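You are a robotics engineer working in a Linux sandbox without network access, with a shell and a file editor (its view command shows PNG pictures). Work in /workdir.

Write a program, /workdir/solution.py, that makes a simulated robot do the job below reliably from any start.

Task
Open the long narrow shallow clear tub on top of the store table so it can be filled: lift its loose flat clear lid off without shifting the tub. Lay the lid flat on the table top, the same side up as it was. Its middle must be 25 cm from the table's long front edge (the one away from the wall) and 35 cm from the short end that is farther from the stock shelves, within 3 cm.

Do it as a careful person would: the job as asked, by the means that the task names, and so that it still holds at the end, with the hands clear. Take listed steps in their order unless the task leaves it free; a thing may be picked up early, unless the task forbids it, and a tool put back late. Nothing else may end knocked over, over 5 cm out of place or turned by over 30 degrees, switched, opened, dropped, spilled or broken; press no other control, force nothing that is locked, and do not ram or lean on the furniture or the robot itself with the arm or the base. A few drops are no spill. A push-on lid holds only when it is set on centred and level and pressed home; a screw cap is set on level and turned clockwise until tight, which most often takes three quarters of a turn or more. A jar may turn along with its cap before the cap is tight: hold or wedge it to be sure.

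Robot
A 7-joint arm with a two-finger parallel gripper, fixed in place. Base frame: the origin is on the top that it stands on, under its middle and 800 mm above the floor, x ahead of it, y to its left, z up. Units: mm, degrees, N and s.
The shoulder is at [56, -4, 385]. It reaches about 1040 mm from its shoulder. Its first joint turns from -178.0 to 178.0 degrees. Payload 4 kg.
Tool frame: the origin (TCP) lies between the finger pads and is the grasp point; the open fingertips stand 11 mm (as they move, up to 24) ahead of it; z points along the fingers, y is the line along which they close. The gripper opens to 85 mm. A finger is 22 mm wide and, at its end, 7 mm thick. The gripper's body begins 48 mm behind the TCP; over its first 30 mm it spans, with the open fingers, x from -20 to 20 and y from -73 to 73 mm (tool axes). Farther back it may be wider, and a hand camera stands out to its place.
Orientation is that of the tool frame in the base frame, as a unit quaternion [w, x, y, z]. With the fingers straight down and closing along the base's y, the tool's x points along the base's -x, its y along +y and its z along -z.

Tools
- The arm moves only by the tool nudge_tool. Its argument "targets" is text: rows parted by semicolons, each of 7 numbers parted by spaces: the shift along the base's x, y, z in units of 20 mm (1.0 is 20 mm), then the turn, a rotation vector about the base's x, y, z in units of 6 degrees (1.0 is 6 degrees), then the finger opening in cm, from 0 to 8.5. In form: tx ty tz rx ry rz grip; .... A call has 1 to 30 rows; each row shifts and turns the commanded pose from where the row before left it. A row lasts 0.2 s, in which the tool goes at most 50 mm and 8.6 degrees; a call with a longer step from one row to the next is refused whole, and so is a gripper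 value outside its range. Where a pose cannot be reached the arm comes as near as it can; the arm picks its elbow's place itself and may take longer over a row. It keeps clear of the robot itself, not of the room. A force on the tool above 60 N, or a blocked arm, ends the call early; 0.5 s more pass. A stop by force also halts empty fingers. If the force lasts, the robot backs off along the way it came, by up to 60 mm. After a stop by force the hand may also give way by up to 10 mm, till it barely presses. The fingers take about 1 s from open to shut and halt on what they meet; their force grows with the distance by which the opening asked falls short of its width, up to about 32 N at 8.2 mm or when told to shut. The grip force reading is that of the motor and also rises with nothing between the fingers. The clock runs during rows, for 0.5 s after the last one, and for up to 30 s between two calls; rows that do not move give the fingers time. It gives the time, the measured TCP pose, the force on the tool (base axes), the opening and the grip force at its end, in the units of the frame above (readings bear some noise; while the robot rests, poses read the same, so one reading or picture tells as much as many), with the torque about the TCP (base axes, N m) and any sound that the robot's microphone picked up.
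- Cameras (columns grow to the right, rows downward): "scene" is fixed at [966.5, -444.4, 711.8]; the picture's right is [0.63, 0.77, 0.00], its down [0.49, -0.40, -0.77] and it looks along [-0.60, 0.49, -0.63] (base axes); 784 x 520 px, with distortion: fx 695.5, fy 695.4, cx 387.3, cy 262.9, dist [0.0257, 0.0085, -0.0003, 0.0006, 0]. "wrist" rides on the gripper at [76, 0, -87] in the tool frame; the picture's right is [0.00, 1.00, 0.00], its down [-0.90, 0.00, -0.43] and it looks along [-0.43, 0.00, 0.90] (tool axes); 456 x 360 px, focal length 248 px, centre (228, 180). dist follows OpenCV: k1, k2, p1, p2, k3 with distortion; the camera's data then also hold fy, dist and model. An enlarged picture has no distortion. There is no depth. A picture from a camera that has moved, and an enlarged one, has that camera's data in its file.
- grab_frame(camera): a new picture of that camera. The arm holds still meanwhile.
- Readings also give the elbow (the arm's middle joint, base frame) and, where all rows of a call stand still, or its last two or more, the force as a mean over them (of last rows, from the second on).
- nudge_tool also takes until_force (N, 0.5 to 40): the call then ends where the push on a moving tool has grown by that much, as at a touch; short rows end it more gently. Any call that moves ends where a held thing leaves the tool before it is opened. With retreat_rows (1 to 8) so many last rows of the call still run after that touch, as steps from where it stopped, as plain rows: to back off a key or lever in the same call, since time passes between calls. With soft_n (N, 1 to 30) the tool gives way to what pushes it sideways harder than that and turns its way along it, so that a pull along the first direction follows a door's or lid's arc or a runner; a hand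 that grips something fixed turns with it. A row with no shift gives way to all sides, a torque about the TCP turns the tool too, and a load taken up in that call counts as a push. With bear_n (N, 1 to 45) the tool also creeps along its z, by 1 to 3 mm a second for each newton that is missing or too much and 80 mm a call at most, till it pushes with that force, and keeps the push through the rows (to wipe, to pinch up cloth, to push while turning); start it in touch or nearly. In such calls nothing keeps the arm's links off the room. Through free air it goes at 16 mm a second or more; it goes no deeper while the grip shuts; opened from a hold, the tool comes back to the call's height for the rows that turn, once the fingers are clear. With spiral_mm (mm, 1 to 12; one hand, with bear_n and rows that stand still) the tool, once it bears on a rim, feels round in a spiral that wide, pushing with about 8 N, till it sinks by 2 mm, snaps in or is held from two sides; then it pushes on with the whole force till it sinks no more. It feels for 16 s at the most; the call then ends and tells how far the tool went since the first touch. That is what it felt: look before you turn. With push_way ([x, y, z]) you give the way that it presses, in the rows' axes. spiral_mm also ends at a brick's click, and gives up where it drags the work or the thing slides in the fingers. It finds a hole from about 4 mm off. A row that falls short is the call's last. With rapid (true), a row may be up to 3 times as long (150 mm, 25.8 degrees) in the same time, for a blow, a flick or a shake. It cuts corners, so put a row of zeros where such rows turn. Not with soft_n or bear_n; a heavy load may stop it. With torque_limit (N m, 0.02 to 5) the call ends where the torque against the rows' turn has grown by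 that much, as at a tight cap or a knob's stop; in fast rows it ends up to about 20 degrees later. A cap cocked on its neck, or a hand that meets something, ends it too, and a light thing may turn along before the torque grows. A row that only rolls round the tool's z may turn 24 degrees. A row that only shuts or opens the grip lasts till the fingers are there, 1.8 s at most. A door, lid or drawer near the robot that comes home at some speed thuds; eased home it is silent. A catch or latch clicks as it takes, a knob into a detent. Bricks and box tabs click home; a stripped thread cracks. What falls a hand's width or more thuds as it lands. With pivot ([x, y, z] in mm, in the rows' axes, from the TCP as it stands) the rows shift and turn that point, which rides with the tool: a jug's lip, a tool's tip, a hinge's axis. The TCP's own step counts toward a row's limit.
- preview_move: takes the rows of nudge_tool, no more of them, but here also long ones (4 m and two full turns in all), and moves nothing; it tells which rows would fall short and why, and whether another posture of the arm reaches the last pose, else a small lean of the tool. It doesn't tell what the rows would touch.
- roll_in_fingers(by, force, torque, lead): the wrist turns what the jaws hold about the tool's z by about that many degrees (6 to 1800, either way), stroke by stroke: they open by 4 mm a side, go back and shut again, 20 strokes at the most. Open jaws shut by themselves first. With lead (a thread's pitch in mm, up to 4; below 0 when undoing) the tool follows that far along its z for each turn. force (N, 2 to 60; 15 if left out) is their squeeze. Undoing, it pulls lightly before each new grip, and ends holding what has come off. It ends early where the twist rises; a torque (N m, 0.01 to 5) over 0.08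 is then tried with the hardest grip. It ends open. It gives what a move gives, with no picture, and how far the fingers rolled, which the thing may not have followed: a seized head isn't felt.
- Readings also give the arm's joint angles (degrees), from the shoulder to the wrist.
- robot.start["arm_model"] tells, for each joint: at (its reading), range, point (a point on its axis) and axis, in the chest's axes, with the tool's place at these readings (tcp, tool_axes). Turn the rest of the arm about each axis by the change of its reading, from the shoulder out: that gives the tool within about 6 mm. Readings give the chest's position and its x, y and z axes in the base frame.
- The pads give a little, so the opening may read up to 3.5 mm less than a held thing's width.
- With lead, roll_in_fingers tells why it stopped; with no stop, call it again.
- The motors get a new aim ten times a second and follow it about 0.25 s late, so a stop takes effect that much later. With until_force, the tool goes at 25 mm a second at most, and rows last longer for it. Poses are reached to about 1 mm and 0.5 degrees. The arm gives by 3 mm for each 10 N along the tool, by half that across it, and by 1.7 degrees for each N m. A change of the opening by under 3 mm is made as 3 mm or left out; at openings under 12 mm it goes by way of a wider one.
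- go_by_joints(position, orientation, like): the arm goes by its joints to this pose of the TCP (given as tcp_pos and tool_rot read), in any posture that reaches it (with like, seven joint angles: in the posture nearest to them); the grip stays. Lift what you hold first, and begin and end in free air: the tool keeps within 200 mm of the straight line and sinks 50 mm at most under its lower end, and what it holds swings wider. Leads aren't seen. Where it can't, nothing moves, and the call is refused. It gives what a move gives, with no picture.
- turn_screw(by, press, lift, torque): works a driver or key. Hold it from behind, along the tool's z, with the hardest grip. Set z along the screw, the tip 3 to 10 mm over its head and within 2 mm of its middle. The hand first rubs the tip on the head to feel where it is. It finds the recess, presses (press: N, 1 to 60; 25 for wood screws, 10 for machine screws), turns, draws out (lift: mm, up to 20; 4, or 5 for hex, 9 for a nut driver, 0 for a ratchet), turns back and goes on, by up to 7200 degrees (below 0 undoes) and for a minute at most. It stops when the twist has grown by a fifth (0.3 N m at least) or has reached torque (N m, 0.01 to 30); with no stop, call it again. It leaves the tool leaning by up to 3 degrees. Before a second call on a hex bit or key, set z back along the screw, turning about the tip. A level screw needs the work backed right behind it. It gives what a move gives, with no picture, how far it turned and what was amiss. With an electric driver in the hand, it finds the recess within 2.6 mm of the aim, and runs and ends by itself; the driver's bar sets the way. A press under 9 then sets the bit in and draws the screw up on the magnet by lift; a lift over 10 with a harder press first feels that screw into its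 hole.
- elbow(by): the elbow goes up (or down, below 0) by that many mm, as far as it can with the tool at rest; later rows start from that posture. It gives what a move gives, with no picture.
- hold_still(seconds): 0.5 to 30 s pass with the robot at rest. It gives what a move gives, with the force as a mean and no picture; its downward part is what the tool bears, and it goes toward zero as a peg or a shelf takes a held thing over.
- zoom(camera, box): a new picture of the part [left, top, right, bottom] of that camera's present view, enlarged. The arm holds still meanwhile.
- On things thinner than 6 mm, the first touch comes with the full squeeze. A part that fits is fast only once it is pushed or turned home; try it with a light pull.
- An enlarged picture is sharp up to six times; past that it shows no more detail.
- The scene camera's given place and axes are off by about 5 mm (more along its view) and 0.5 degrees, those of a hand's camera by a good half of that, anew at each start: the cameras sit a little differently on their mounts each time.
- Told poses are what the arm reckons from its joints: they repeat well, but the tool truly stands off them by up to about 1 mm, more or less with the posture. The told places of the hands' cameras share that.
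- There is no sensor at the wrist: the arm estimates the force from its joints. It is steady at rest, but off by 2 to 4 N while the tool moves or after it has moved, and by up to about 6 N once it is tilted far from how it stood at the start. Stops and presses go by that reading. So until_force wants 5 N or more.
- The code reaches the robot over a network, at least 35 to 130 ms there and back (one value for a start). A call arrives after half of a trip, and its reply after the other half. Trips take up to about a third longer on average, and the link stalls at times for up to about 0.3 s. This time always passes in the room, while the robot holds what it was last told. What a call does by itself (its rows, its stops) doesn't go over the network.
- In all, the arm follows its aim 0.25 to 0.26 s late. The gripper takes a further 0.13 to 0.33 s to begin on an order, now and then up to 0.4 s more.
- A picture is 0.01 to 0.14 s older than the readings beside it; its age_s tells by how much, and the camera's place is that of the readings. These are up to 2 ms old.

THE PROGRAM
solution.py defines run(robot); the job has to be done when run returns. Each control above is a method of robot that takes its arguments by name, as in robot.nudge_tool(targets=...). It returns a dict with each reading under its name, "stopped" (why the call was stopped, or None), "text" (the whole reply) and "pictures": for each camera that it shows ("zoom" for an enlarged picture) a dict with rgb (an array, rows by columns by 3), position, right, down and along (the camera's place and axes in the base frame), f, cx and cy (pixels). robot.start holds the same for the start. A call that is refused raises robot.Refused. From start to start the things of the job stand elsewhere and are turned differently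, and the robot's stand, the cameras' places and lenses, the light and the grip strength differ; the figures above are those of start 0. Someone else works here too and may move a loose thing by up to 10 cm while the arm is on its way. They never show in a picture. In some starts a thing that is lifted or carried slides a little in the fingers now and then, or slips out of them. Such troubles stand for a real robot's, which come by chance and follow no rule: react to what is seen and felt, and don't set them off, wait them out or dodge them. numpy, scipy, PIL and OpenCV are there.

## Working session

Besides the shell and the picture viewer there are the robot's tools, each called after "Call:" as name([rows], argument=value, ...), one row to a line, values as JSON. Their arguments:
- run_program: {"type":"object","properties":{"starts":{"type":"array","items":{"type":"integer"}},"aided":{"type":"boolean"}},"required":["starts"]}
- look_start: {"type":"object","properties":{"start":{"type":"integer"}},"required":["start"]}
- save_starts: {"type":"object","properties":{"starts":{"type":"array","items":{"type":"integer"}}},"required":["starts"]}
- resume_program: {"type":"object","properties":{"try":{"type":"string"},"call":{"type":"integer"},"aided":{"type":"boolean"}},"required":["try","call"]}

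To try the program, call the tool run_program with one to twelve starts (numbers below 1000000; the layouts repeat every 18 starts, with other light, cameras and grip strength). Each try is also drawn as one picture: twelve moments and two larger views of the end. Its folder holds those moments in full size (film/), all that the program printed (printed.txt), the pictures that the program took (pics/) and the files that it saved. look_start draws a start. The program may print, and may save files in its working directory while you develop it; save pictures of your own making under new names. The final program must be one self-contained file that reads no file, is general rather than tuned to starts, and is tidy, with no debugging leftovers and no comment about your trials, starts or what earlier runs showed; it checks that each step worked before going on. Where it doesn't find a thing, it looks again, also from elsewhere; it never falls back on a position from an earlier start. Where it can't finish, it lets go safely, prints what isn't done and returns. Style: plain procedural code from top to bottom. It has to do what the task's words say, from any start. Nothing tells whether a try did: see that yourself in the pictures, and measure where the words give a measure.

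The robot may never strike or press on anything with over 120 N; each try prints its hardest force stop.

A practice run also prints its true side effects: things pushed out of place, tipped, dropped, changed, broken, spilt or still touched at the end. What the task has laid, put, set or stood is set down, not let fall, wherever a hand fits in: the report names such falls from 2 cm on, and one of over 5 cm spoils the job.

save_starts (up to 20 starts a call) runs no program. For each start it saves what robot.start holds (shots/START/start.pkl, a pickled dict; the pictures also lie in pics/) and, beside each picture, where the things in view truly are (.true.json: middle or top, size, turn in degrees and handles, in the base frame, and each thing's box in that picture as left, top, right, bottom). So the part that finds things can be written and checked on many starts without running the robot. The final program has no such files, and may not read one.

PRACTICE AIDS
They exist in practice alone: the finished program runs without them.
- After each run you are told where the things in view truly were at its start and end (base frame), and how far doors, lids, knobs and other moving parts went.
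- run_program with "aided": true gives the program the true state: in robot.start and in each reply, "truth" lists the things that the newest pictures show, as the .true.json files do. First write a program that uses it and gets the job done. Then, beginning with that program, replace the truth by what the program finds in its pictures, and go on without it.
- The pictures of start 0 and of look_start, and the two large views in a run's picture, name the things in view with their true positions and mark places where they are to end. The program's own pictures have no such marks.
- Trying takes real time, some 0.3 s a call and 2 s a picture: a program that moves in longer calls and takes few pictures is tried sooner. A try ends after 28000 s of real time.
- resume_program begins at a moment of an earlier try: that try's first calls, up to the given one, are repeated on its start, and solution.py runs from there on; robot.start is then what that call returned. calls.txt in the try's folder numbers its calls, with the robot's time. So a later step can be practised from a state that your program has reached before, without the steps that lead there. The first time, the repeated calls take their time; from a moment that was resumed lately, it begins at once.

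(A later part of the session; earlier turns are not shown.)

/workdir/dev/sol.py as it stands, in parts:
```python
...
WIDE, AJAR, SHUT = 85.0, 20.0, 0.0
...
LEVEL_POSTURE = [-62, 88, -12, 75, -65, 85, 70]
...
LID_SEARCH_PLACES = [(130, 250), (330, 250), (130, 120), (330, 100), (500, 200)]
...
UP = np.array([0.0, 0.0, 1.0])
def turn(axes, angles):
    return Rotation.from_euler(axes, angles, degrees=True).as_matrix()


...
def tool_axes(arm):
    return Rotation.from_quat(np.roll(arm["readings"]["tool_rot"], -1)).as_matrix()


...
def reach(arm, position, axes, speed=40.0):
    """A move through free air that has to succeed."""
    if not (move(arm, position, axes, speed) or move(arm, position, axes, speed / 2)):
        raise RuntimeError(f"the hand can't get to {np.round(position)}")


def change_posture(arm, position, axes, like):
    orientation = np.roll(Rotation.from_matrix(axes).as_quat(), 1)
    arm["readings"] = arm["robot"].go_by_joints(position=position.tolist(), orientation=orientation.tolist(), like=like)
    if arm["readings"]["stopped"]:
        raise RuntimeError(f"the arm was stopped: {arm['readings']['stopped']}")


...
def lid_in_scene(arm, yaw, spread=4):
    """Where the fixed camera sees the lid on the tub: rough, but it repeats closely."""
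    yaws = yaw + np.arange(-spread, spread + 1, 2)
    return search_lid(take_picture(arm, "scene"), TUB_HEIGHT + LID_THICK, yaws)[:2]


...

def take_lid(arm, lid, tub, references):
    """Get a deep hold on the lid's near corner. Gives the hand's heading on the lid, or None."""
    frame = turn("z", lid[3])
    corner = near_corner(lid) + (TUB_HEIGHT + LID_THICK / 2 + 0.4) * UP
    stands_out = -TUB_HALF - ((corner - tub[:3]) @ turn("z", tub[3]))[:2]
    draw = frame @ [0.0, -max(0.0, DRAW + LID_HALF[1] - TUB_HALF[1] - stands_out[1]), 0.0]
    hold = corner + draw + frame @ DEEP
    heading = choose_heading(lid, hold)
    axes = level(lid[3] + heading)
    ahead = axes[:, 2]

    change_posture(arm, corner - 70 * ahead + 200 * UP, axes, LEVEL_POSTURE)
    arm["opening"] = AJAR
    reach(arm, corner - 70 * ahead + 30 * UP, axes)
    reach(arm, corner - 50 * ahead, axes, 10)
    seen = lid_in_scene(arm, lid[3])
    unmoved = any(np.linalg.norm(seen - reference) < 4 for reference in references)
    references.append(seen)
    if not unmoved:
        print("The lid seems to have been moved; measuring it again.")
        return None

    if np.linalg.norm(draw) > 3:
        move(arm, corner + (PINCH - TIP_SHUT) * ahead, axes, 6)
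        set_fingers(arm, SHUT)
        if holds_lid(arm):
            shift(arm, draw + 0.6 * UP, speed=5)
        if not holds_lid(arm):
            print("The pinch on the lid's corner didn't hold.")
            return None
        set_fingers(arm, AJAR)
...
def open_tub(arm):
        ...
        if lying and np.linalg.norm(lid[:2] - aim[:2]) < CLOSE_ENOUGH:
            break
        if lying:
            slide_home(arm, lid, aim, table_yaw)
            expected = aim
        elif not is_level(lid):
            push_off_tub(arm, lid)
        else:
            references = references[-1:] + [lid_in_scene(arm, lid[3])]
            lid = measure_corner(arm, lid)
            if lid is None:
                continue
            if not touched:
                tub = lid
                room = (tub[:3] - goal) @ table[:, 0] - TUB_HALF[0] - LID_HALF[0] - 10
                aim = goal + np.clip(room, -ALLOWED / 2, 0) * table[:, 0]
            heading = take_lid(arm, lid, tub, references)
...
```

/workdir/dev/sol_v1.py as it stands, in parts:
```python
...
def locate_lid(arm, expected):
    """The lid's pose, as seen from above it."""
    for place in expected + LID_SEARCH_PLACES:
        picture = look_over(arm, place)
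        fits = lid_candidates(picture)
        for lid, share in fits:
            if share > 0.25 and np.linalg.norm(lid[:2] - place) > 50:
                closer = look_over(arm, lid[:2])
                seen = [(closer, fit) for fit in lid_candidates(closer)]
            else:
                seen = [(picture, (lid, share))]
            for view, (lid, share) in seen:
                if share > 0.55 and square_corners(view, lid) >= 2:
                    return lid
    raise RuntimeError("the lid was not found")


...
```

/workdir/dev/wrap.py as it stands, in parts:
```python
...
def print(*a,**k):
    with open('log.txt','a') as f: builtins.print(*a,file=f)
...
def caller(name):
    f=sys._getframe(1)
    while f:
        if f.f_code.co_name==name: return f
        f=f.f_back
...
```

Call:
run_program(starts=[0,1,2,3,4,5,8,9,10,13,15,16], aided=true)

```text
start 0: the program ran to its end; ended at 129 s after 52 calls; force stops 0; side effects: none; picture: runs/013_start0/film.png
truly, at the start (base frame, mm): tub lid middle [650.0, 26.0, 78.0], turned 180.0 degrees; store table top [300.0, -52.0, 0.0], turned 0.0 degrees
truly, at the end (base frame, mm): tub lid middle [426.0, -2.0, 3.0], turned -180.0 degrees; store table top [300.0, -52.0, 0.0], turned 0.0 degrees; clear tub middle [650.0, 26.0, 38.0], turned 180.0 degrees

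start 1: the program ran to its end; ended at 104 s after 46 calls; force stops 0; side effects: tub a lid was dropped, not set down; picture: runs/013_start1/film.png
truly, at the start (base frame, mm): tub lid middle [650.0, -75.0, 78.0], turned 180.0 degrees; store table top [300.0, -52.0, 0.0], turned 0.0 degrees; clear tub middle [650.0, -75.0, 38.0], turned 180.0 degrees
truly, at the end (base frame, mm): tub lid middle [423.0, -1.0, 3.0], turned -180.0 degrees; store table top [300.0, -52.0, 0.0], turned 0.0 degrees; clear tub middle [650.0, -75.0, 38.0], turned 180.0 degrees

start 2: the program ran to its end; ended at 147 s after 57 calls; force stops 0; side effects: none; picture: runs/013_start2/film.png
truly, at the start (base frame, mm): tub lid middle [650.0, 5.0, 78.0], turned 180.0 degrees; store table top [300.0, -2.0, 0.0], turned 0.0 degrees; clear tub middle [650.0, 5.0, 38.0], turned 180.0 degrees
truly, at the end (base frame, mm): tub lid middle [425.0, 48.0, 3.0], turned -179.0 degrees; store table top [300.0, -2.0, 0.0], turned 0.0 degrees; clear tub middle [650.0, 5.0, 38.0], turned 180.0 degrees

start 3: the program ran to its end; ended at 142 s after 56 calls; force stops 0; side effects: none; picture: runs/013_start3/film.png
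truly, at the start (base frame, mm): tub lid middle [628.0, 0.0, 78.0], turned 180.0 degrees; store table top [250.0, -52.0, 0.0], turned 0.0 degrees; clear tub middle [628.0, 0.0, 38.0], turned 180.0 degrees
truly, at the end (base frame, mm): tub lid middle [374.0, -1.0, 3.0], turned -180.0 degrees; store table top [250.0, -52.0, 0.0], turned 0.0 degrees; clear tub middle [631.0, 0.0, 38.0], turned -179.0 degrees

start 4: the program ran to its end; ended at 112 s after 47 calls; force stops 0; side effects: none; picture: runs/013_start4/film.png
truly, at the start (base frame, mm): tub lid middle [694.0, 50.0, 78.0], turned 180.0 degrees; store table top [300.0, -2.0, 0.0], turned 0.0 degrees
truly, at the end (base frame, mm): tub lid middle [422.0, 49.0, 3.0], turned 179.0 degrees; store table top [300.0, -2.0, 0.0], turned 0.0 degrees; clear tub middle [694.0, 50.0, 38.0], turned -180.0 degrees

start 5: the program ran to its end; ended at 168 s after 74 calls; force stops 0; side effects: none; picture: runs/013_start5/film.png
truly, at the start (base frame, mm): tub lid middle [650.0, -108.0, 78.0], turned 180.0 degrees; store table top [300.0, -52.0, 0.0], turned 0.0 degrees; clear tub middle [650.0, -108.0, 38.0], turned 180.0 degrees
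truly, at the end (base frame, mm): tub lid middle [424.0, -1.0, 3.0], turned -180.0 degrees; store table top [300.0, -52.0, 0.0], turned 0.0 degrees; clear tub middle [650.0, -108.0, 38.0], turned 180.0 degrees

start 8: the program ran to its end; ended at 133 s after 55 calls; force stops 0; side effects: none; picture: runs/013_start8/film.png
truly, at the start (base frame, mm): tub lid middle [650.0, -72.0, 78.0], turned 180.0 degrees; store table top [300.0, -52.0, 0.0], turned 0.0 degrees; clear tub middle [650.0, -72.0, 38.0], turned 180.0 degrees
truly, at the end (base frame, mm): tub lid middle [423.0, -3.0, 3.0], turned -180.0 degrees; store table top [300.0, -52.0, 0.0], turned 0.0 degrees; clear tub middle [650.0, -72.0, 38.0], turned -180.0 degrees

start 9: the program ran to its end; ended at 127 s after 52 calls; force stops 0; side effects: none; picture: runs/013_start9/film.png
truly, at the start (base frame, mm): tub lid middle [650.0, 34.0, 78.0], turned 180.0 degrees; store table top [300.0, -52.0, 0.0], turned 0.0 degrees; clear tub middle [650.0, 34.0, 38.0], turned 180.0 degrees
truly, at the end (base frame, mm): tub lid middle [428.0, -1.0, 3.0], turned -180.0 degrees; store table top [300.0, -52.0, 0.0], turned 0.0 degrees; clear tub middle [650.0, 34.0, 38.0], turned -180.0 degrees

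start 10: the program ran to its end; ended at 104 s after 47 calls; force stops 0; side effects: tub a lid was dropped, not set down; picture: runs/013_start10/film.png
truly, at the start (base frame, mm): tub lid middle [691.0, 0.0, 78.0], turned 180.0 degrees; store table top [300.0, -52.0, 0.0], turned 0.0 degrees; clear tub middle [691.0, 0.0, 38.0], turned 180.0 degrees
truly, at the end (base frame, mm): tub lid middle [425.0, -2.0, 3.0], turned 179.0 degrees; store table top [300.0, -52.0, 0.0], turned 0.0 degrees; clear tub middle [691.0, 0.0, 38.0], turned -180.0 degrees

start 13: the program ran to its end; ended at 142 s after 56 calls; force stops 0; side effects: none; picture: runs/013_start13/film.png
truly, at the start (base frame, mm): tub lid middle [650.0, 171.0, 78.0], turned 180.0 degrees; store table top [300.0, 48.0, 0.0], turned 0.0 degrees; clear tub middle [650.0, 171.0, 38.0], turned 180.0 degrees
truly, at the end (base frame, mm): tub lid middle [422.0, 97.0, 3.0], turned -178.0 degrees; store table top [300.0, 48.0, 0.0], turned 0.0 degrees; clear tub middle [651.0, 171.0, 38.0], turned -180.0 degrees

start 15: the program ran to its end; ended at 122 s after 47 calls; force stops 0; side effects: none; picture: runs/013_start15/film.png
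truly, at the start (base frame, mm): tub lid middle [711.0, 100.0, 78.0], turned 180.0 degrees; store table top [300.0, 48.0, 0.0], turned 0.0 degrees; clear tub middle [711.0, 100.0, 38.0], turned 180.0 degrees
truly, at the end (base frame, mm): tub lid middle [425.0, 95.0, 3.0], turned -180.0 degrees; store table top [300.0, 48.0, 0.0], turned 0.0 degrees; clear tub middle [711.0, 100.0, 38.0], turned 180.0 degrees

start 16: the program ran to its end; ended at 134 s after 57 calls; force stops 0; side effects: none; picture: runs/013_start16/film.png
truly, at the start (base frame, mm): tub lid middle [650.0, 105.0, 78.0], turned 180.0 degrees; store table top [300.0, -2.0, 0.0], turned 0.0 degrees; clear tub middle [650.0, 105.0, 38.0], turned 180.0 degrees
truly, at the end (base frame, mm): tub lid middle [424.0, 46.0, 3.0], turned 179.0 degrees; store table top [300.0, -2.0, 0.0], turned 0.0 degrees; clear tub middle [650.0, 105.0, 38.0], turned 180.0 degrees
```

```bash
cd /workdir && for d in runs/013_*; do echo == $d; grep -v -E '^  #|INJECT' $d/log.txt | cut -c1-100; grep STOP $d/log.txt | cut -c1-260; done 2>&1 | head -150
```

```text
== runs/013_start0
The lid's place is at [421.   0.].
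The lid is at [647.  28.  83.], turned by 0 degrees.
The lid slipped out of the fingers.
The lid is at [486. -94.  48.], turned by 0 degrees.
The lid is at [474. -94.   9.], turned by 0 degrees.
The lid is at [423.  -1.  10.], turned by 0 degrees.
Done: the lid lies flat, 2 mm from its place.
== runs/013_start1
The lid's place is at [422.   0.].
The lid is at [651. -73.  75.], turned by 0 degrees.
The lid slipped out of the fingers.
The lid is at [ 471. -169.    1.], turned by 3 degrees.
The lid is at [423.  -0.   2.], turned by 0 degrees.
Done: the lid lies flat, 1 mm from its place.
== runs/013_start10
The lid's place is at [426.  -2.].
The lid is at [695.   1.  80.], turned by 0 degrees.
The lid slipped out of the fingers.
The lid is at [ 522. -137.    5.], turned by 0 degrees.
The lid is at [428.  -3.   6.], turned by -1 degrees.
Done: the lid lies flat, 2 mm from its place.
== runs/013_start13
The lid's place is at [420.  95.].
The lid is at [650. 171.  75.], turned by 0 degrees.
The lid is at [422. -16.   2.], turned by 3 degrees.
The lid is at [432.  95.   2.], turned by 0 degrees.
The lid is at [421.  97.   2.], turned by 2 degrees.
Done: the lid lies flat, 2 mm from its place.
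== runs/013_start15
The lid's place is at [425.  93.].
The lid is at [713.  97.  80.], turned by 0 degrees.
The lid is at [446. -15.   5.], turned by 0 degrees.
The lid is at [426.  92.   5.], turned by 0 degrees.
Done: the lid lies flat, 1 mm from its place.
== runs/013_start16
The lid's place is at [422.  45.].
The lid is at [651. 103.  77.], turned by 0 degrees.
The lid slipped out of the fingers.
The lid is at [491. -19.  43.], turned by 1 degrees.
The lid is at [477. -20.   4.], turned by 0 degrees.
The lid is at [424.  43.   4.], turned by -1 degrees.
Done: the lid lies flat, 3 mm from its place.
== runs/013_start2
The lid's place is at [427.  42.].
The lid is at [654.   0.  82.], turned by 0 degrees.
The lid slipped out of the fingers.
The lid is at [ 494. -102.   48.], turned by 0 degrees.
The lid is at [ 480. -102.    8.], turned by 0 degrees.
The lid is at [428.  42.   9.], turned by 1 degrees.
Done: the lid lies flat, 1 mm from its place.
== runs/013_start3
The lid's place is at [377.   0.].
The lid is at [633.   2.  74.], turned by 0 degrees.
The lid is at [ 385. -110.   -1.], turned by 3 degrees.
The lid is at [394.   1.  -1.], turned by 0 degrees.
The lid is at [379.   0.  -1.], turned by 0 degrees.
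Done: the lid lies flat, 2 mm from its place.
== runs/013_start4
The lid's place is at [422.  48.].
The lid is at [696.  50.  77.], turned by 0 degrees.
The lid slipped out of the fingers.
The lid is at [520. -79.   3.], turned by 0 degrees.
The lid is at [423.  47.   3.], turned by -1 degrees.
Done: the lid lies flat, 1 mm from its place.
== runs/013_start5
The lid's place is at [423.  -2.].
The lid is at [ 652. -109.   82.], turned by 0 degrees.
The lid slipped out of the fingers.
The lid is at [ 579. -141.   83.], turned by 0 degrees.
The lid is at [ 427. -135.    8.], turned by 1 degrees.
The lid is at [427.  -2.   8.], turned by 0 degrees.
Done: the lid lies flat, 4 mm from its place.
== runs/013_start8
The lid's place is at [425.  -3.].
The lid is at [653. -71.  80.], turned by 0 degrees.
The lid slipped out of the fingers.
The lid is at [ 486. -168.   46.], turned by 1 degrees.
The lid is at [ 480. -170.    8.], turned by 0 degrees.
The lid is at [425.  -4.   8.], turned by 1 degrees.
Done: the lid lies flat, 1 mm from its place.
== runs/013_start9
The lid's place is at [425.  -8.].
The lid is at [649.  27.  86.], turned by 0 degrees.
The lid slipped out of the fingers.
The lid is at [ 484. -108.   51.], turned by 1 degrees.
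The lid is at [ 475. -110.   13.], turned by 0 degrees.
The lid is at [426.  -8.  12.], turned by 0 degrees.
Done: the lid lies flat, 1 mm from its place.
```

```bash
cd /workdir && cat > /tmp/t6.py <<'EOF'
import re,glob,sys,numpy as np
for f in sorted(sum([glob.glob('/workdir/runs/%s_*/log.txt'%r) for r in sys.argv[1:]],[])):
    L=open(f).read().split('\n')
    i=[k for k,l in enumerate(L) if 'set_fingers<take_lid' in l]
    if not i: continue
    g=lambda l:np.array(eval(re.search(r' p (\[.*?\])',l).group(1)))
    c=np.array(eval(re.search(r'lid \((\[.*?\])',L[0]).group(1)))-[92.5,177.5,0]
    p=g(L[i[0]-1]); q=g([l for l in L[:i[0]-1] if 'take_lid' in l and ' p ' in l][-1])
    a=(p-q)*[1,1,0]; a/=np.linalg.norm(a); tip=p+24*a-c
    print(f.split('/')[-2],'depth %.1f lateral %.1f z %.1f head %.0f'%(tip@a,np.cross(a,tip)[2],tip[2],np.degrees(np.arctan2(a[1],a[0]))))
EOF
python /tmp/t6.py 013 012
cd dev && python - <<'EOF'
s=open('sol.py').read()
old=s[s.index("    change_posture(arm, corner - 70 * ahead + 200 * UP"):s.index("    if np.linalg.norm(draw) > 3:")]
new='''    change_posture(arm, corner - 70 * ahead + 200 * UP, axes, LEVEL_POSTURE)
    arm["opening"] = AJAR
    for position, speed in ((corner - 70 * ahead + 70 * UP, 40), (corner - 50 * ahead, 15)):
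        reach(arm, position, axes, speed)
        seen = lid_in_scene(arm, lid[3])
        unmoved = any(np.linalg.norm(seen - sighting) < 4 for sighting in sightings)
        sightings.append(seen)
        if not unmoved:
            print("The lid seems to have been moved; measuring it again.")
            return None

'''
s=s.replace(old,new)
s=s.replace("def take_lid(arm, lid, tub, references):","def take_lid(arm, lid, tub, sightings):")
s=s.replace("references = references[-1:] + [lid_in_scene(arm, lid[3])]","sightings.append(lid_in_scene(arm, lid[3]))")
s=s.replace("references","sightings")
open('sol.py','w').write(s)
EOF
cat > fault_misc.py <<'EOF'

import os
def fault(s,name,k):
    mode=int(os.getcwd().split('start')[-1])%4
    f=caller('take_lid')
    if mode==0 and f and name=='grab_frame':
        s.state['n']=s.state.get('n',0)+1
        if s.state['n']==2:
            r=s.r.grab_frame(**k); p=r['pictures']['scene']; p['rgb']=np.roll(p['rgb'],12,1); print('INJECT shifted picture'); return r
    if mode==1 and caller('measure_corner') and name=='zoom' and s.state.get('n',0)<2:
        s.state['n']=s.state.get('n',0)+1
        r=s.r.zoom(**k); p=r['pictures']['zoom']; p['position']=np.array(p['position'])+[-7,-8,0]; print('INJECT short corner'); return r
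    if mode==2 and caller('lay_lid') and name=='nudge_tool' and caller('lay_lid').f_locals.get('speed')==10 and not s.state.get('n'):
        s.state['n']=1; print('INJECT refusal'); return s.r.nudge_tool(targets='9 9 9 0 0 0 0')
    if mode==3 and caller('locate_lid') and name=='grab_frame' and s.state.get('n',0)<2:
        s.state['n']=s.state.get('n',0)+1
        r=s.r.grab_frame(**k); p=r['pictures']['wrist']; p['rgb']=p['rgb']*0; print('INJECT black'); return r
EOF
cat sol.py wrap.py fault_misc.py > ../solution.py
```

```text
012_start0 depth 5.5 lateral 0.4 z 0.0 head 50
012_start1 depth 6.9 lateral -0.9 z 0.5 head 49
012_start10 depth 8.3 lateral -0.3 z -0.1 head 51
012_start13 depth 7.7 lateral 0.9 z 1.1 head 52
012_start15 depth 7.9 lateral -0.7 z 0.0 head 50
012_start16 depth 7.1 lateral -0.1 z 0.9 head 50
012_start2 depth 6.0 lateral -0.1 z 1.0 head 51
012_start3 depth 8.0 lateral 0.7 z 0.3 head 53
012_start4 depth 7.6 lateral -0.0 z 0.9 head 50
012_start5 depth 6.0 lateral -0.7 z 0.4 head 51
012_start8 depth 6.5 lateral -0.7 z 1.2 head 51
012_start9 depth 4.8 lateral -1.2 z 1.0 head 48
013_start0 depth 5.0 lateral 1.0 z 0.1 head 51
013_start1 depth 7.5 lateral 0.4 z 0.2 head 52
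013_start10 depth 7.7 lateral -0.3 z 0.0 head 50
013_start13 depth 7.9 lateral 1.2 z 0.3 head 52
013_start15 depth 8.2 lateral -1.5 z 0.1 head 47
013_start16 depth 8.6 lateral 1.3 z 0.2 head 53
013_start2 depth 5.5 lateral 0.0 z 0.9 head 50
013_start3 depth 8.7 lateral -0.1 z 1.2 head 51
013_start4 depth 6.3 lateral 0.5 z 0.6 head 51
013_start5 depth 5.1 lateral -2.2 z -0.1 head 49
013_start8 depth 7.3 lateral -0.3 z 0.6 head 51
013_start9 depth 4.9 lateral 0.8 z 0.0 head 51
```

Call:
run_program(starts=[4,5,6,7,12,13,14,15], aided=true)

```text
start 4: the program ran to its end; ended at 147 s after 62 calls; force stops 0; side effects: none; picture: runs/014_start4/film.png
truly, at the start (base frame, mm): tub lid middle [694.0, 50.0, 78.0], turned 180.0 degrees; store table top [300.0, -2.0, 0.0], turned 0.0 degrees
truly, at the end (base frame, mm): tub lid middle [421.0, 47.0, 3.0], turned -180.0 degrees; store table top [300.0, -2.0, 0.0], turned 0.0 degrees; clear tub middle [694.0, 50.0, 38.0], turned 180.0 degrees

start 5: the program ran to its end; ended at 150 s after 65 calls; force stops 0; side effects: none; picture: runs/014_start5/film.png
truly, at the start (base frame, mm): tub lid middle [650.0, -108.0, 78.0], turned 180.0 degrees; store table top [300.0, -52.0, 0.0], turned 0.0 degrees; clear tub middle [650.0, -108.0, 38.0], turned 180.0 degrees
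truly, at the end (base frame, mm): tub lid middle [422.0, -2.0, 3.0], turned -180.0 degrees; store table top [300.0, -52.0, 0.0], turned 0.0 degrees; clear tub middle [650.0, -108.0, 38.0], turned 180.0 degrees

start 6: the program ran to its end; ended at 79 s after 35 calls; force stops 0; side effects: none; picture: runs/014_start6/film.png
truly, at the start (base frame, mm): tub lid middle [650.0, 99.0, 78.0], turned 180.0 degrees; store table top [300.0, -2.0, 0.0], turned 0.0 degrees; clear tub middle [650.0, 99.0, 38.0], turned 180.0 degrees
truly, at the end (base frame, mm): tub lid middle [650.0, 64.0, 78.0], turned 180.0 degrees; store table top [300.0, -2.0, 0.0], turned 0.0 degrees; clear tub middle [650.0, 99.0, 38.0], turned 180.0 degrees

start 7: the program ran to its end; ended at 117 s after 51 calls; force stops 0; side effects: none; picture: runs/014_start7/film.png
truly, at the start (base frame, mm): tub lid middle [600.0, 91.0, 78.0], turned 180.0 degrees; store table top [250.0, -2.0, 0.0], turned 0.0 degrees; clear tub middle [600.0, 91.0, 38.0], turned 180.0 degrees
truly, at the end (base frame, mm): tub lid middle [368.0, 47.0, 3.0], turned -180.0 degrees; store table top [250.0, -2.0, 0.0], turned 0.0 degrees; clear tub middle [600.0, 91.0, 38.0], turned 180.0 degrees

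start 12: the program ran to its end; ended at 151 s after 62 calls; force stops 0; side effects: none; picture: runs/014_start12/film.png
truly, at the start (base frame, mm): tub lid middle [635.0, 0.0, 78.0], turned 180.0 degrees; store table top [250.0, -52.0, 0.0], turned 0.0 degrees; clear tub middle [635.0, 0.0, 38.0], turned 180.0 degrees
truly, at the end (base frame, mm): tub lid middle [371.0, -1.0, 3.0], turned -180.0 degrees; store table top [250.0, -52.0, 0.0], turned 0.0 degrees; clear tub middle [635.0, 0.0, 38.0], turned 180.0 degrees

start 13: the program ran to its end; ended at 162 s after 64 calls; force stops 0; side effects: none; picture: runs/014_start13/film.png
truly, at the start (base frame, mm): tub lid middle [650.0, 171.0, 78.0], turned 180.0 degrees; store table top [300.0, 48.0, 0.0], turned 0.0 degrees; clear tub middle [650.0, 171.0, 38.0], turned 180.0 degrees
truly, at the end (base frame, mm): tub lid middle [424.0, 96.0, 3.0], turned 180.0 degrees; store table top [300.0, 48.0, 0.0], turned 0.0 degrees; clear tub middle [650.0, 171.0, 38.0], turned 180.0 degrees

start 14: the program ran to its end; ended at 72 s after 35 calls; force stops 0; side effects: none; picture: runs/014_start14/film.png
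truly, at the start (base frame, mm): tub lid middle [650.0, 105.0, 78.0], turned 180.0 degrees; store table top [300.0, -2.0, 0.0], turned 0.0 degrees; clear tub middle [650.0, 105.0, 38.0], turned 180.0 degrees
truly, at the end (base frame, mm): tub lid middle [648.0, 70.0, 78.0], turned -179.0 degrees; clear tub middle [650.0, 105.0, 38.0], turned 180.0 degrees

start 15: the program ran to its end; ended at 132 s after 53 calls; force stops 0; side effects: none; picture: runs/014_start15/film.png
truly, at the start (base frame, mm): tub lid middle [711.0, 100.0, 78.0], turned 180.0 degrees; store table top [300.0, 48.0, 0.0], turned 0.0 degrees; clear tub middle [711.0, 100.0, 38.0], turned 180.0 degrees
truly, at the end (base frame, mm): tub lid middle [423.0, 93.0, 3.0], turned 180.0 degrees; store table top [300.0, 48.0, 0.0], turned 0.0 degrees; clear tub middle [711.0, 100.0, 38.0], turned 180.0 degrees
```

```bash
cd /workdir && for d in runs/014_*; do echo == $d; grep -v -E '^  #' $d/log.txt | cut -c1-200; grep STOP $d/log.txt | cut -c1-260; done 2>&1 | head -150
```

```text
== runs/014_start12
The lid's place is at [372.  -2.].
The lid is at [635.   1.  84.], turned by 0 degrees.
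INJECT shifted picture
The lid seems to have been moved; measuring it again.
The lid is at [634.   1.  84.], turned by 0 degrees.
The lid is at [ 369. -134.    9.], turned by 1 degrees.
The lid is at [369.  -1.   9.], turned by 0 degrees.
Done: the lid lies flat, 3 mm from its place.
== runs/014_start13
The lid's place is at [423.  97.].
The lid is at [650. 171.  75.], turned by 0 degrees.
INJECT short corner
INJECT short corner
The pinch on the lid's corner didn't hold.
The lid is at [650. 172.  74.], turned by 0 degrees.
The lid is at [423. -37.   2.], turned by -1 degrees.
The lid is at [423.  96.   2.], turned by 0 degrees.
Done: the lid lies flat, 1 mm from its place.
== runs/014_start14
The lid's place is at [419.  42.].
The lid is at [649. 100.  73.], turned by 0 degrees.
INJECT refusal
Not done: the lid isn't at its place, because row 1 steps farther than a row can; nothing moved.
== runs/014_start15
The lid's place is at [426.  93.].
INJECT black
INJECT black
The lid is at [713.  97.  80.], turned by 0 degrees.
The lid is at [424. -43.   5.], turned by 0 degrees.
The lid is at [424.  89.   5.], turned by 0 degrees.
Done: the lid lies flat, 4 mm from its place.
== runs/014_start4
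The lid's place is at [422.  48.].
The lid is at [696.  49.  78.], turned by 0 degrees.
INJECT shifted picture
The lid seems to have been moved; measuring it again.
The lid is at [696.  49.  78.], turned by 0 degrees.
The lid is at [422. -88.   3.], turned by 0 degrees.
The lid is at [422.  47.   3.], turned by 0 degrees.
Done: the lid lies flat, 1 mm from its place.
== runs/014_start5
The lid's place is at [423.  -2.].
The lid is at [ 653. -109.   83.], turned by 0 degrees.
INJECT short corner
INJECT short corner
The pinch on the lid's corner didn't hold.
The lid is at [ 653. -109.   82.], turned by 0 degrees.
The lid is at [ 432. -136.    8.], turned by -1 degrees.
The lid is at [424.  -3.   9.], turned by 0 degrees.
Done: the lid lies flat, 1 mm from its place.
== runs/014_start6
The lid's place is at [422.  47.].
The lid is at [648.  99.  81.], turned by 0 degrees.
INJECT refusal
Not done: the lid isn't at its place, because row 1 steps farther than a row can; nothing moved.
== runs/014_start7
The lid's place is at [370.  47.].
INJECT black
INJECT black
The lid is at [600.  91.  72.], turned by 0 degrees.
The lid is at [369. -88.  -2.], turned by -1 degrees.
The lid is at [368.  47.  -1.], turned by 0 degrees.
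Done: the lid lies flat, 2 mm from its place.
```

```bash
cd /workdir/dev && sed -n '1,52p' sol.py; echo ...; sed -n '/^# -* the steps/,$p' sol.py; awk 'length>120{print FILENAME": "FNR": "length}' sol.py; python -m pyflakes sol.py 2>&1 | head
```

```text
"""Lift the loose lid off the clear tub and lay it at its place on the table.

The lid is far wider than the gripper, so a level hand pinches its overhanging corner, draws
it out a little, takes a deeper hold and lifts it off. It is set down across the table's front
edge, where the lower finger has room, and then slid home with the fingertips.

Lengths are in mm and angles in degrees, in the base frame; the table top is z = 0.
"""
import cv2
import numpy as np
from scipy.optimize import least_squares
from scipy.spatial.transform import Rotation

# The job and its things
FROM_FRONT, FROM_END, ALLOWED = 250.0, 350.0, 30.0
LID_HALF = np.array([92.5, 177.5])
LID_THICK = 6.0
TUB_HALF = np.array([85.0, 170.0])
TUB_HEIGHT = 75.0

# The robot
CAMERA = np.array([76.0, 0.0, -87.0])   # in the tool frame
TIP_OPEN, TIP_SHUT = 11.0, 24.0         # fingertips ahead of the TCP
FINGER_HALF = 11.0
WIDE, AJAR, SHUT = 85.0, 20.0, 0.0
SHOULDER = np.array([56.0, -4.0, 385.0])
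WRIST_BEHIND, WRIST_REACH = 310.0, 700.0
UPRIGHT_POSTURE = [-5, 30, 0, 70, 0, 80, -85]
LEVEL_POSTURE = [-62, 88, -12, 75, -65, 85, 70]

# The plan
PINCH = 6.5                             # fingertips past the corner; the tub is 10.6 past it
DRAW = 35.0                             # how far the lid is drawn out for the deep hold
DEEP = np.array([12.0, 12.0, 0.0])      # TCP from the corner in that hold, in the lid's axes
OVERHANG = 60.0                         # of the lid beyond the front edge as it is set down
CLOSE_ENOUGH = 10.0

# Camera places as (position, hand yaw, hand pitch)
TABLE_VIEWS = [((560, -195, 485), 90, -15), ((780, -150, 420), 180, -20),
               ((780, 60, 420), 180, -20), ((440, -280, 500), 90, -15)]
# Where to look for the lid, as (from the far end, from the front edge)
LID_SEARCH_PLACES = [(130, 250), (330, 250), (130, 120), (330, 100), (500, 200)]

# Grid of the top-down maps
CELL = 2.5
MAP_X, MAP_Y = np.arange(100.0, 1000.0, CELL), np.arange(-550.0, 550.0, CELL)
UP = np.array([0.0, 0.0, 1.0])


def turn(axes, angles):
    return Rotation.from_euler(axes, angles, degrees=True).as_matrix()

...
# ------------------------------------------------------------------ the steps

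def measure_table(arm):
    """The corner of the front edge and the end far from the shelves, and the table's yaw."""
    rims, front_edge = [], None
    for view in TABLE_VIEWS:
        aim_camera(arm, *view)
        rims.append(table_rim(take_picture(arm, "wrist")))
        front_edge = front_edge or find_front_edge(rims[-1])
        for rim in rims if front_edge else []:
            end = find_far_end(rim, *front_edge)
            if end is not None:
                yaw, front, _ = front_edge
                return turn("z", yaw) @ [end, front, 0.0], yaw
    raise RuntimeError("the table's front edge and far end were not found")


def locate_lid(arm, places):
    """The lid's pose as seen from above it. Looks at each place, then where a doubtful sighting lies."""
    for place in places:
        for _ in range(3):
            aim_camera(arm, (place[0], place[1] - 90, 450), 90, -10)
            picture = take_picture(arm, "wrist")
            lid, share = best_lid(picture)
            offset = np.linalg.norm(lid[:2] - place[:2])
            if share > 0.65 and offset < 90 and square_corners(picture, lid) >= 2:
                return lid
            if share < 0.3 or not 10 < offset < 300:
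                break
            place = lid
    raise RuntimeError("it was not found")


def measure_corner(arm, lid):
    """The lid on the tub, with its near corner measured closely; or None if it isn't there.

    The two views are half a turn apart, so the error of the camera's mount cancels in their mean.
    """
    lid = np.array([lid[0], lid[1], TUB_HEIGHT + LID_THICK, lid[3], 0.0, 0.0])
    spot = near_corner(lid) + turn("z", lid[3]) @ [25.0, 25.0, lid[2]]
    fits = []
    for yaw in (90, 180, 270):
        aim_camera(arm, spot + 170 * UP, yaw, -15)
        if yaw != 180:
            picture = take_picture(arm, "wrist", [114, 44, 342, 224])
            fit, lengths = fit_lid(picture, lid, [0, 1], (16, 8, 3))
            if min(lengths[0], lengths[2]) < 35:
                return None
            fits.append(fit)
    return np.mean(fits, 0) if np.linalg.norm(fits[0] - fits[1]) < 20 else None


def lid_in_scene(arm, yaw, spread=4):
    """Where the fixed camera sees the lid on the tub: rough, but it repeats closely."""
    yaws = yaw + np.arange(-spread, spread + 1, 2)
    return search_lid(take_picture(arm, "scene"), TUB_HEIGHT + LID_THICK, yaws)[:2]


def choose_heading(lid, hold):
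    """The hand's heading from the lid's short axis: as near the lid's diagonal as the arm reaches."""
    for heading in range(50, 10, -5):
        wrist = hold - WRIST_BEHIND * level(lid[3] + heading)[:, 2]
        if np.linalg.norm(wrist - SHOULDER) < WRIST_REACH:
            return heading
    raise RuntimeError("the lid's corner is out of reach")


def take_lid(arm, lid, tub, sightings):
    """Get a deep hold on the lid's near corner. Gives the hand's heading on the lid, or None."""
    frame = turn("z", lid[3])
    corner = near_corner(lid) + (TUB_HEIGHT + LID_THICK / 2 + 0.4) * UP
    stands_out = -TUB_HALF - ((corner - tub[:3]) @ turn("z", tub[3]))[:2]
    draw = frame @ [0.0, -max(0.0, DRAW + LID_HALF[1] - TUB_HALF[1] - stands_out[1]), 0.0]
    hold = corner + draw + frame @ DEEP
    heading = choose_heading(lid, hold)
    axes = level(lid[3] + heading)
    ahead = axes[:, 2]

    change_posture(arm, corner - 70 * ahead + 200 * UP, axes, LEVEL_POSTURE)
    arm["opening"] = AJAR
    for position, speed in ((corner - 70 * ahead + 70 * UP, 40), (corner - 50 * ahead, 15)):
        reach(arm, position, axes, speed)
        seen = lid_in_scene(arm, lid[3])
        unmoved = any(np.linalg.norm(seen - sighting) < 4 for sighting in sightings)
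        sightings.append(seen)
        if not unmoved:
            print("The lid seems to have been moved; measuring it again.")
            return None

    if np.linalg.norm(draw) > 3:
        move(arm, corner + (PINCH - TIP_SHUT) * ahead, axes, 6)
        set_fingers(arm, SHUT)
        if holds_lid(arm):
            shift(arm, draw + 0.6 * UP, speed=5)
        if not holds_lid(arm):
            print("The pinch on the lid's corner didn't hold.")
            return None
        set_fingers(arm, AJAR)
    move(arm, hold, axes, 8)
    set_fingers(arm, SHUT)
    if not holds_lid(arm):
        print("The deep hold missed the lid.")
        return None
    arm["put_back"] = hold, axes
    return heading


def lay_lid(arm, heading, middle, yaw):
    """Lift the held lid off and set it down with its middle here. Tells whether it stayed in the hand."""
    frame, axes = turn("z", yaw), level(yaw + heading)
    over = near_corner(np.append(middle, yaw)) + frame @ DEEP
    height = tcp(arm)[2] + 15
    for position, orientation, speed in ((tcp(arm) + 15 * UP, None, 4), (over + height * UP, axes, 14),
                                         (over + 25 * UP, axes, 10)):
        arrived = move(arm, position, orientation, speed)
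        if not holds_lid(arm):
            return False
        if not arrived and not move(arm, position, orientation, speed):
            raise RuntimeError("the way with the lid is blocked")
    # If the lower finger meets the table, try again farther out from the edge.
    for outward in (0, 15, 30):
        place = over - outward * frame[:, 1]
        if outward:
            move(arm, place + 25 * UP, axes, 5)
        landed = move(arm, place + (LID_THICK / 2 + 0.5) * UP, axes, 4, until_force=12)
        if landed or not holds_lid(arm) or tcp(arm)[2] < LID_THICK:
            return holds_lid(arm)
        shift(arm, 15 * UP, speed=5)
    raise RuntimeError("the lid can't be set down")


def slide(arm, start, step, yaw, spin=0.0):
    """Lower the open fingertips to start and, if nothing was in their way, move them by step. Then lift them."""
    axes = upright(yaw + 90)
    position = start + TIP_OPEN * UP
    reach(arm, position + 120 * UP, axes)
    if move(arm, position + 15 * UP, axes, 5, until_force=12):
        move(arm, position, axes, 4)
        shift(arm, step, spin * UP, speed=8)
    shift(arm, 12 * UP, speed=5)
    shift(arm, 110 * UP)


def slide_home(arm, lid, goal, yaw):
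    """Push the lid by its front edge if it lies in line with the goal; else move it by a light press."""
    frame = turn("z", yaw)
    middle = np.append(lid[:2], 0.0)
    aside, ahead, _ = (goal - middle) @ frame
    askew = (yaw - lid[3] + 90) % 180 - 90
    if abs(aside) < CLOSE_ENOUGH < ahead and abs(askew) < 5:
        start = middle + frame @ [0.0, -LID_HALF[1] - FINGER_HALF - 22, 2.0]
        slide(arm, start, frame @ [0.0, ahead + 22, 0.0], yaw)
    else:
        spin = np.clip(askew, -30, 30)
        slide(arm, middle + (LID_THICK - 2.5) * UP, goal - middle, yaw - spin, spin)


def push_off_tub(arm, lid):
    """Push a lid that leans on the tub away by its high edge, with the fingertips just over the rim."""
    axes = lid_axes(lid)
    away = np.append(axes[:2, 2], 0.0) / np.linalg.norm(axes[:2, 2])
    extent = np.abs(away @ axes)[:2] @ LID_HALF + FINGER_HALF + 22
    start = np.append(lid[:2], TUB_HEIGHT + 2.5) - extent * away
    slide(arm, start, extent * away, (np.degrees(np.arctan2(away[1], away[0])) - 45) % 180 - 45)


def let_go(arm):
    """Put a held lid back on the tub, and take the hand away."""
    if holds_lid(arm) and arm["put_back"]:
        position, axes = arm["put_back"]
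        shift(arm, (position[2] + 15 - tcp(arm)[2]) * UP, speed=10)
        move(arm, position + 15 * UP, axes, 14)
        move(arm, position, axes, 4, until_force=12)
    if tool_axes(arm)[2, 2] > -0.7:
        withdraw(arm)
    elif tcp(arm)[2] < 200:
        shift(arm, (200 - tcp(arm)[2]) * UP)


def open_tub(arm):
    reach(arm, np.array([480.0, -150.0, 380.0]), tool_axes(arm))
    eye, yaw, pitch = TABLE_VIEWS[0]
    change_posture(arm, eye - upright(yaw, pitch) @ CAMERA, upright(yaw, pitch), UPRIGHT_POSTURE)
    table_corner, table_yaw = measure_table(arm)
    table = turn("z", table_yaw)
    goal = table_corner + table @ [-FROM_END, FROM_FRONT, 0.0]
    print(f"The lid's place is at {np.round(goal[:2])}.")

    elsewhere = [table_corner + table @ [-from_end, from_front, 0.0] for from_end, from_front in LID_SEARCH_PLACES]
    expected = lid_in_scene(arm, table_yaw, 90)
    aim, tub, touched, sightings, miss = goal, None, False, [], np.inf
    for _ in range(10):
        lid = expected = locate_lid(arm, [expected] + elsewhere)
        lying = is_level(lid) and lid[2] < TUB_HEIGHT / 2
        miss = np.linalg.norm(lid[:2] - goal[:2]) if lying else np.inf
        print(f"The lid is at {np.round(lid[:3])}, turned by {round(lid[3])} degrees.")
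        if lying and np.linalg.norm(lid[:2] - aim[:2]) < CLOSE_ENOUGH:
            break
        if lying:
            slide_home(arm, lid, aim, table_yaw)
            expected = aim
        elif not is_level(lid):
            push_off_tub(arm, lid)
        else:
            sightings.append(lid_in_scene(arm, lid[3]))
            lid = measure_corner(arm, lid)
            if lid is None:
                continue
            if not touched:
                tub = lid
                room = (tub[:3] - goal) @ table[:, 0] - TUB_HALF[0] - LID_HALF[0] - 10
                aim = goal + np.clip(room, -ALLOWED / 2, 0) * table[:, 0]
            heading = take_lid(arm, lid, tub, sightings)
            touched = touched or arm["opening"] == SHUT
            if heading is not None:
                landing = aim - (FROM_FRONT - LID_HALF[1] + OVERHANG) * table[:, 1]
                if not lay_lid(arm, heading, landing, table_yaw):
                    print("The lid slipped out of the fingers.")
                expected = landing
            withdraw(arm)
    if miss > ALLOWED:
        raise RuntimeError("it could not be brought there in ten steps")
    print(f"Done: the lid lies flat, {miss:.0f} mm from its place.")


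def run(robot):
    arm = {"robot": robot, "readings": robot.start, "opening": WIDE, "put_back": None}
    try:
        open_tub(arm)
    except (RuntimeError, ValueError, robot.Refused) as trouble:
        print(f"Not done: the lid isn't at its place, because {trouble}.")
        try:
            let_go(arm)
        except robot.Refused as refusal:
            print(f"The hand could not be taken away: {refusal}")
python3.13: No module named pyflakes
```

```bash
cd /workdir/dev && python - <<'EOF'
s=open('sol.py').read()
s=s.replace('''def open_tub(arm):
    reach(arm, np.array([480.0, -150.0, 380.0]), tool_axes(arm))
''','''def open_tub(arm):
    """Measure the table, then look at the lid and take the next step until it lies at its place."""
    reach(arm, CLEAR_OF_ALL, tool_axes(arm))
''')
s=s.replace('''LEVEL_POSTURE = [-62, 88, -12, 75, -65, 85, 70]
''','''LEVEL_POSTURE = [-62, 88, -12, 75, -65, 85, 70]
CLEAR_OF_ALL = np.array([480.0, -150.0, 380.0])
''')
s=s.replace('''            if not touched:
                tub = lid
''','''            if not touched:
                # The tub is centred under its untouched lid; the aim keeps a gap to it.
                tub = lid
''')
s=s.replace('''    for yaw in (90, 180, 270):
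        aim_camera''','''    for yaw in (90, 180, 270):      # 180 is only passed on the way round
        aim_camera''')
s=s.replace('''    """Lower the open fingertips to start and, if nothing was in their way, move them by step. Then lift them."""''','''    """Lower the open fingertips to start, move them by step unless they met something, and lift them."""''')
s=s.replace('''    elsewhere = [table_corner + table @ [-from_end, from_front, 0.0] for from_end, from_front in LID_SEARCH_PLACES]''','''    elsewhere = [table_corner + table @ [-along, across, 0.0] for along, across in LID_SEARCH_PLACES]''')
s=s.replace('raise RuntimeError("it was not found")','raise RuntimeError("the lid was not found")')
s=s.replace('raise RuntimeError("it could not be brought there in ten steps")','raise RuntimeError("ten steps did not bring the lid there")')
s=s.replace('''print(f"Not done: the lid isn't at its place, because {trouble}.")''','''print(f"Not done: laying the lid at its place ({trouble}).")''')
open('sol.py','w').write(s)
EOF
cat > fault_yaw.py <<'EOF'

import os
def fault(s,name,k):
    f=caller('lay_lid')
    if f is None or name!='nudge_tool' or s.state.get('dropped') or f.f_locals.get('speed')!=14: return None
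    s.state['dropped']=True
    a=[12,-12,20,-20][int(os.getcwd().split('start')[-1])%4]
    arm=f.f_locals['arm']; print('INJECT yaw',a)
    c=np.array([80.5,165.5,0]); d=(c-turn('z',a)@c+[0,25,0])/20/20
    s.r.nudge_tool(targets=';'.join(['%.3f %.3f 0 0 0 %.3f 0'%(d[0],d[1],a/6/20)]*20))
    s.r.nudge_tool(targets=';'.join(['0 0 -0.15 0 0 0 0']*5))
    z=turn('z',a)@tool_axes(arm)[:,2]*-0.5
    s.r.nudge_tool(targets='0 0 0 0 0 0 2.5')
    s.r.nudge_tool(targets=';'.join(['%.2f %.2f 0 0 0 0 2.5'%(z[0],z[1])]*6))
    return s.r.nudge_tool(targets='0 0 0 0 0 0 0')
EOF
cat sol.py wrap.py fault_yaw.py > ../solution.py
```

```text
(no output)
```

Call:
run_program(starts=[0,1,2,3,4,9,10,11], aided=true)

```text
start 0: the program ran to its end; ended at 81 s after 37 calls; force stops 0; side effects: tub a lid on the floor; tub b was pushed out of place; tub a lid was dropped, not set down; tub lid was let fall 85 cm into its place; picture: runs/015_start0/film.png
truly, at the start (base frame, mm): tub lid middle [650.0, 26.0, 78.0], turned 180.0 degrees; store table top [300.0, -52.0, 0.0], turned 0.0 degrees
truly, at the end (base frame, mm): tub lid middle [987.0, -171.0, -794.0], turned 10.0 degrees; store table top [300.0, -52.0, 0.0], turned 0.0 degrees; clear tub middle [604.0, -82.0, 38.0], turned 159.0 degrees

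start 1: the program ran to its end; ended at 174 s after 77 calls; force stops 0; side effects: none; picture: runs/015_start1/film.png
truly, at the start (base frame, mm): tub lid middle [650.0, -75.0, 78.0], turned 180.0 degrees; store table top [300.0, -52.0, 0.0], turned 0.0 degrees; clear tub middle [650.0, -75.0, 38.0], turned 180.0 degrees
truly, at the end (base frame, mm): tub lid middle [423.0, 0.0, 3.0], turned -180.0 degrees; store table top [300.0, -52.0, 0.0], turned 0.0 degrees; clear tub middle [650.0, -75.0, 38.0], turned 180.0 degrees

start 2: the program ran to its end; ended at 94 s after 40 calls; force stops 0; side effects: tub a lid on the floor; tub b was pushed out of place; tub a lid was dropped, not set down; tub lid was let fall 85 cm into its place; picture: runs/015_start2/film.png
truly, at the start (base frame, mm): tub lid middle [650.0, 5.0, 78.0], turned 180.0 degrees; store table top [300.0, -2.0, 0.0], turned 0.0 degrees; clear tub middle [650.0, 5.0, 38.0], turned 180.0 degrees
truly, at the end (base frame, mm): tub lid middle [848.0, -416.0, -797.0], turned -63.0 degrees; store table top [300.0, -2.0, 0.0], turned 0.0 degrees; clear tub middle [574.0, -83.0, 38.0], turned 154.0 degrees

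start 3: the program ran to its end; ended at 185 s after 76 calls; force stops 0; side effects: none; picture: runs/015_start3/film.png
truly, at the start (base frame, mm): tub lid middle [628.0, 0.0, 78.0], turned 180.0 degrees; store table top [250.0, -52.0, 0.0], turned 0.0 degrees; clear tub middle [628.0, 0.0, 38.0], turned 180.0 degrees
truly, at the end (base frame, mm): tub lid middle [377.0, 0.0, 3.0], turned -180.0 degrees; store table top [250.0, -52.0, 0.0], turned 0.0 degrees; clear tub middle [628.0, 0.0, 38.0], turned 180.0 degrees

start 4: the program ran to its end; ended at 85 s after 39 calls; force stops 0; side effects: tub b was pushed out of place; picture: runs/015_start4/film.png
truly, at the start (base frame, mm): tub lid middle [694.0, 50.0, 78.0], turned 180.0 degrees; store table top [300.0, -2.0, 0.0], turned 0.0 degrees
truly, at the end (base frame, mm): tub lid middle [701.0, -50.0, 108.0], turned 169.0 degrees; store table top [300.0, -2.0, 0.0], turned 0.0 degrees; clear tub middle [646.0, -50.0, 38.0], turned 154.0 degrees

start 9: the program ran to its end; ended at 185 s after 79 calls; force stops 0; side effects: none; picture: runs/015_start9/film.png
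truly, at the start (base frame, mm): tub lid middle [650.0, 34.0, 78.0], turned 180.0 degrees; store table top [300.0, -52.0, 0.0], turned 0.0 degrees; clear tub middle [650.0, 34.0, 38.0], turned 180.0 degrees
truly, at the end (base frame, mm): tub lid middle [425.0, -7.0, 3.0], turned -180.0 degrees; store table top [300.0, -52.0, 0.0], turned 0.0 degrees; clear tub middle [650.0, 34.0, 38.0], turned 180.0 degrees

start 10: the program ran to its end; ended at 114 s after 50 calls; force stops 0; side effects: none; picture: runs/015_start10/film.png
truly, at the start (base frame, mm): tub lid middle [691.0, 0.0, 78.0], turned 180.0 degrees; store table top [300.0, -52.0, 0.0], turned 0.0 degrees; clear tub middle [691.0, 0.0, 38.0], turned 180.0 degrees
truly, at the end (base frame, mm): tub lid middle [424.0, -2.0, 3.0], turned -179.0 degrees; store table top [300.0, -52.0, 0.0], turned 0.0 degrees; clear tub middle [689.0, -5.0, 38.0], turned 179.0 degrees

start 11: the program ran to its end; ended at 192 s after 77 calls; force stops 0; side effects: none; picture: runs/015_start11/film.png
truly, at the start (base frame, mm): tub lid middle [600.0, -17.0, 78.0], turned 180.0 degrees; store table top [250.0, -2.0, 0.0], turned 0.0 degrees; clear tub middle [600.0, -17.0, 38.0], turned 180.0 degrees
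truly, at the end (base frame, mm): tub lid middle [378.0, 49.0, 3.0], turned 179.0 degrees; store table top [250.0, -2.0, 0.0], turned 0.0 degrees; clear tub middle [600.0, -17.0, 38.0], turned 180.0 degrees
```

```bash
cd /workdir && for d in runs/015_*; do echo == $d; grep -v -E '^  #' $d/log.txt | cut -c1-200; grep STOP $d/log.txt | cut -c1-260; done 2>&1 | head -150
```

```text
== runs/015_start0
The lid's place is at [421.   0.].
The lid is at [647.  28.  83.], turned by 0 degrees.
INJECT yaw 12
Not done: laying the lid at its place (the way with the lid is blocked).
  #30 nudge_tool let_go lid ([656.0, -13.0, 91.0], 178.0, 0) tub ([618.0, -20.0], 169.0) t 75 p [568.6, -174.7, 92.1] F [-3.7, -0.4, -3.1] w 6.0 J [-69, 94, -28, 72, -51, 73, 63] STOP stopped in row 5: the force on the tool changed by as much as was asked; the
== runs/015_start1
The lid's place is at [423.   0.].
The lid is at [651. -73.  74.], turned by 0 degrees.
INJECT yaw -12
The lid slipped out of the fingers.
The lid is at [651. -83.  76.], turned by -12 degrees.
The lid is at [ 422. -131.    1.], turned by 0 degrees.
The lid is at [423.   1.   1.], turned by 0 degrees.
Done: the lid lies flat, 1 mm from its place.
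== runs/015_start10
The lid's place is at [426.  -2.].
The lid is at [696.   1.  80.], turned by 0 degrees.
INJECT yaw 20
The lid is at [ 432. -137.    6.], turned by 0 degrees.
The lid is at [428.  -2.   6.], turned by 1 degrees.
Done: the lid lies flat, 2 mm from its place.
== runs/015_start11
The lid's place is at [378.  49.].
The lid is at [601. -16.  76.], turned by 0 degrees.
INJECT yaw -20
The lid slipped out of the fingers.
The lid is at [601. -26.  78.], turned by -20 degrees.
The lid is at [376. -83.   3.], turned by 0 degrees.
The lid is at [379.  49.   3.], turned by -1 degrees.
Done: the lid lies flat, 1 mm from its place.
== runs/015_start2
The lid's place is at [428.  42.].
The lid is at [654.   0.  82.], turned by 0 degrees.
INJECT yaw 20
Not done: laying the lid at its place (the way with the lid is blocked).
  #33 nudge_tool let_go lid ([653.0, -33.0, 92.0], 179.0, 0) tub ([588.0, -35.0], 163.0) t 88 p [569.3, -196.2, 92.5] F [2.1, 4.0, 9.2] w 6.0 J [-67, 93, -23, 68, -55, 79, 62] STOP stopped in row 5: the force on the tool changed by as much as was asked; the co
== runs/015_start3
The lid's place is at [377.  -0.].
The lid is at [633.   2.  74.], turned by 0 degrees.
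INJECT yaw -20
The lid slipped out of the fingers.
The lid is at [631.  -8.  74.], turned by -20 degrees.
The lid is at [ 381. -132.   -1.], turned by 0 degrees.
The lid is at [382.   1.  -1.], turned by 0 degrees.
Done: the lid lies flat, 5 mm from its place.
== runs/015_start4
The lid's place is at [422.  48.].
The lid is at [696.  50.  78.], turned by 0 degrees.
INJECT yaw 12
Not done: laying the lid at its place (the way with the lid is blocked).
  #32 nudge_tool let_go lid ([699.0, 12.0, 92.0], 178.0, 0) tub ([655.0, 5.0], 165.0) t 80 p [613.7, -149.2, 92.0] F [-0.1, 1.3, 1.6] w 6.0 J [-62, 94, -28, 70, -57, 72, 63] STOP stopped in row 5: the force on the tool changed by as much as was asked; the comm
== runs/015_start9
The lid's place is at [425.  -8.].
The lid is at [649.  27.  86.], turned by 0 degrees.
INJECT yaw -12
The lid slipped out of the fingers.
The lid is at [650.  18.  87.], turned by -12 degrees.
The lid is at [ 426. -146.   13.], turned by 0 degrees.
The lid is at [423. -14.  13.], turned by 0 degrees.
Done: the lid lies flat, 7 mm from its place.
```

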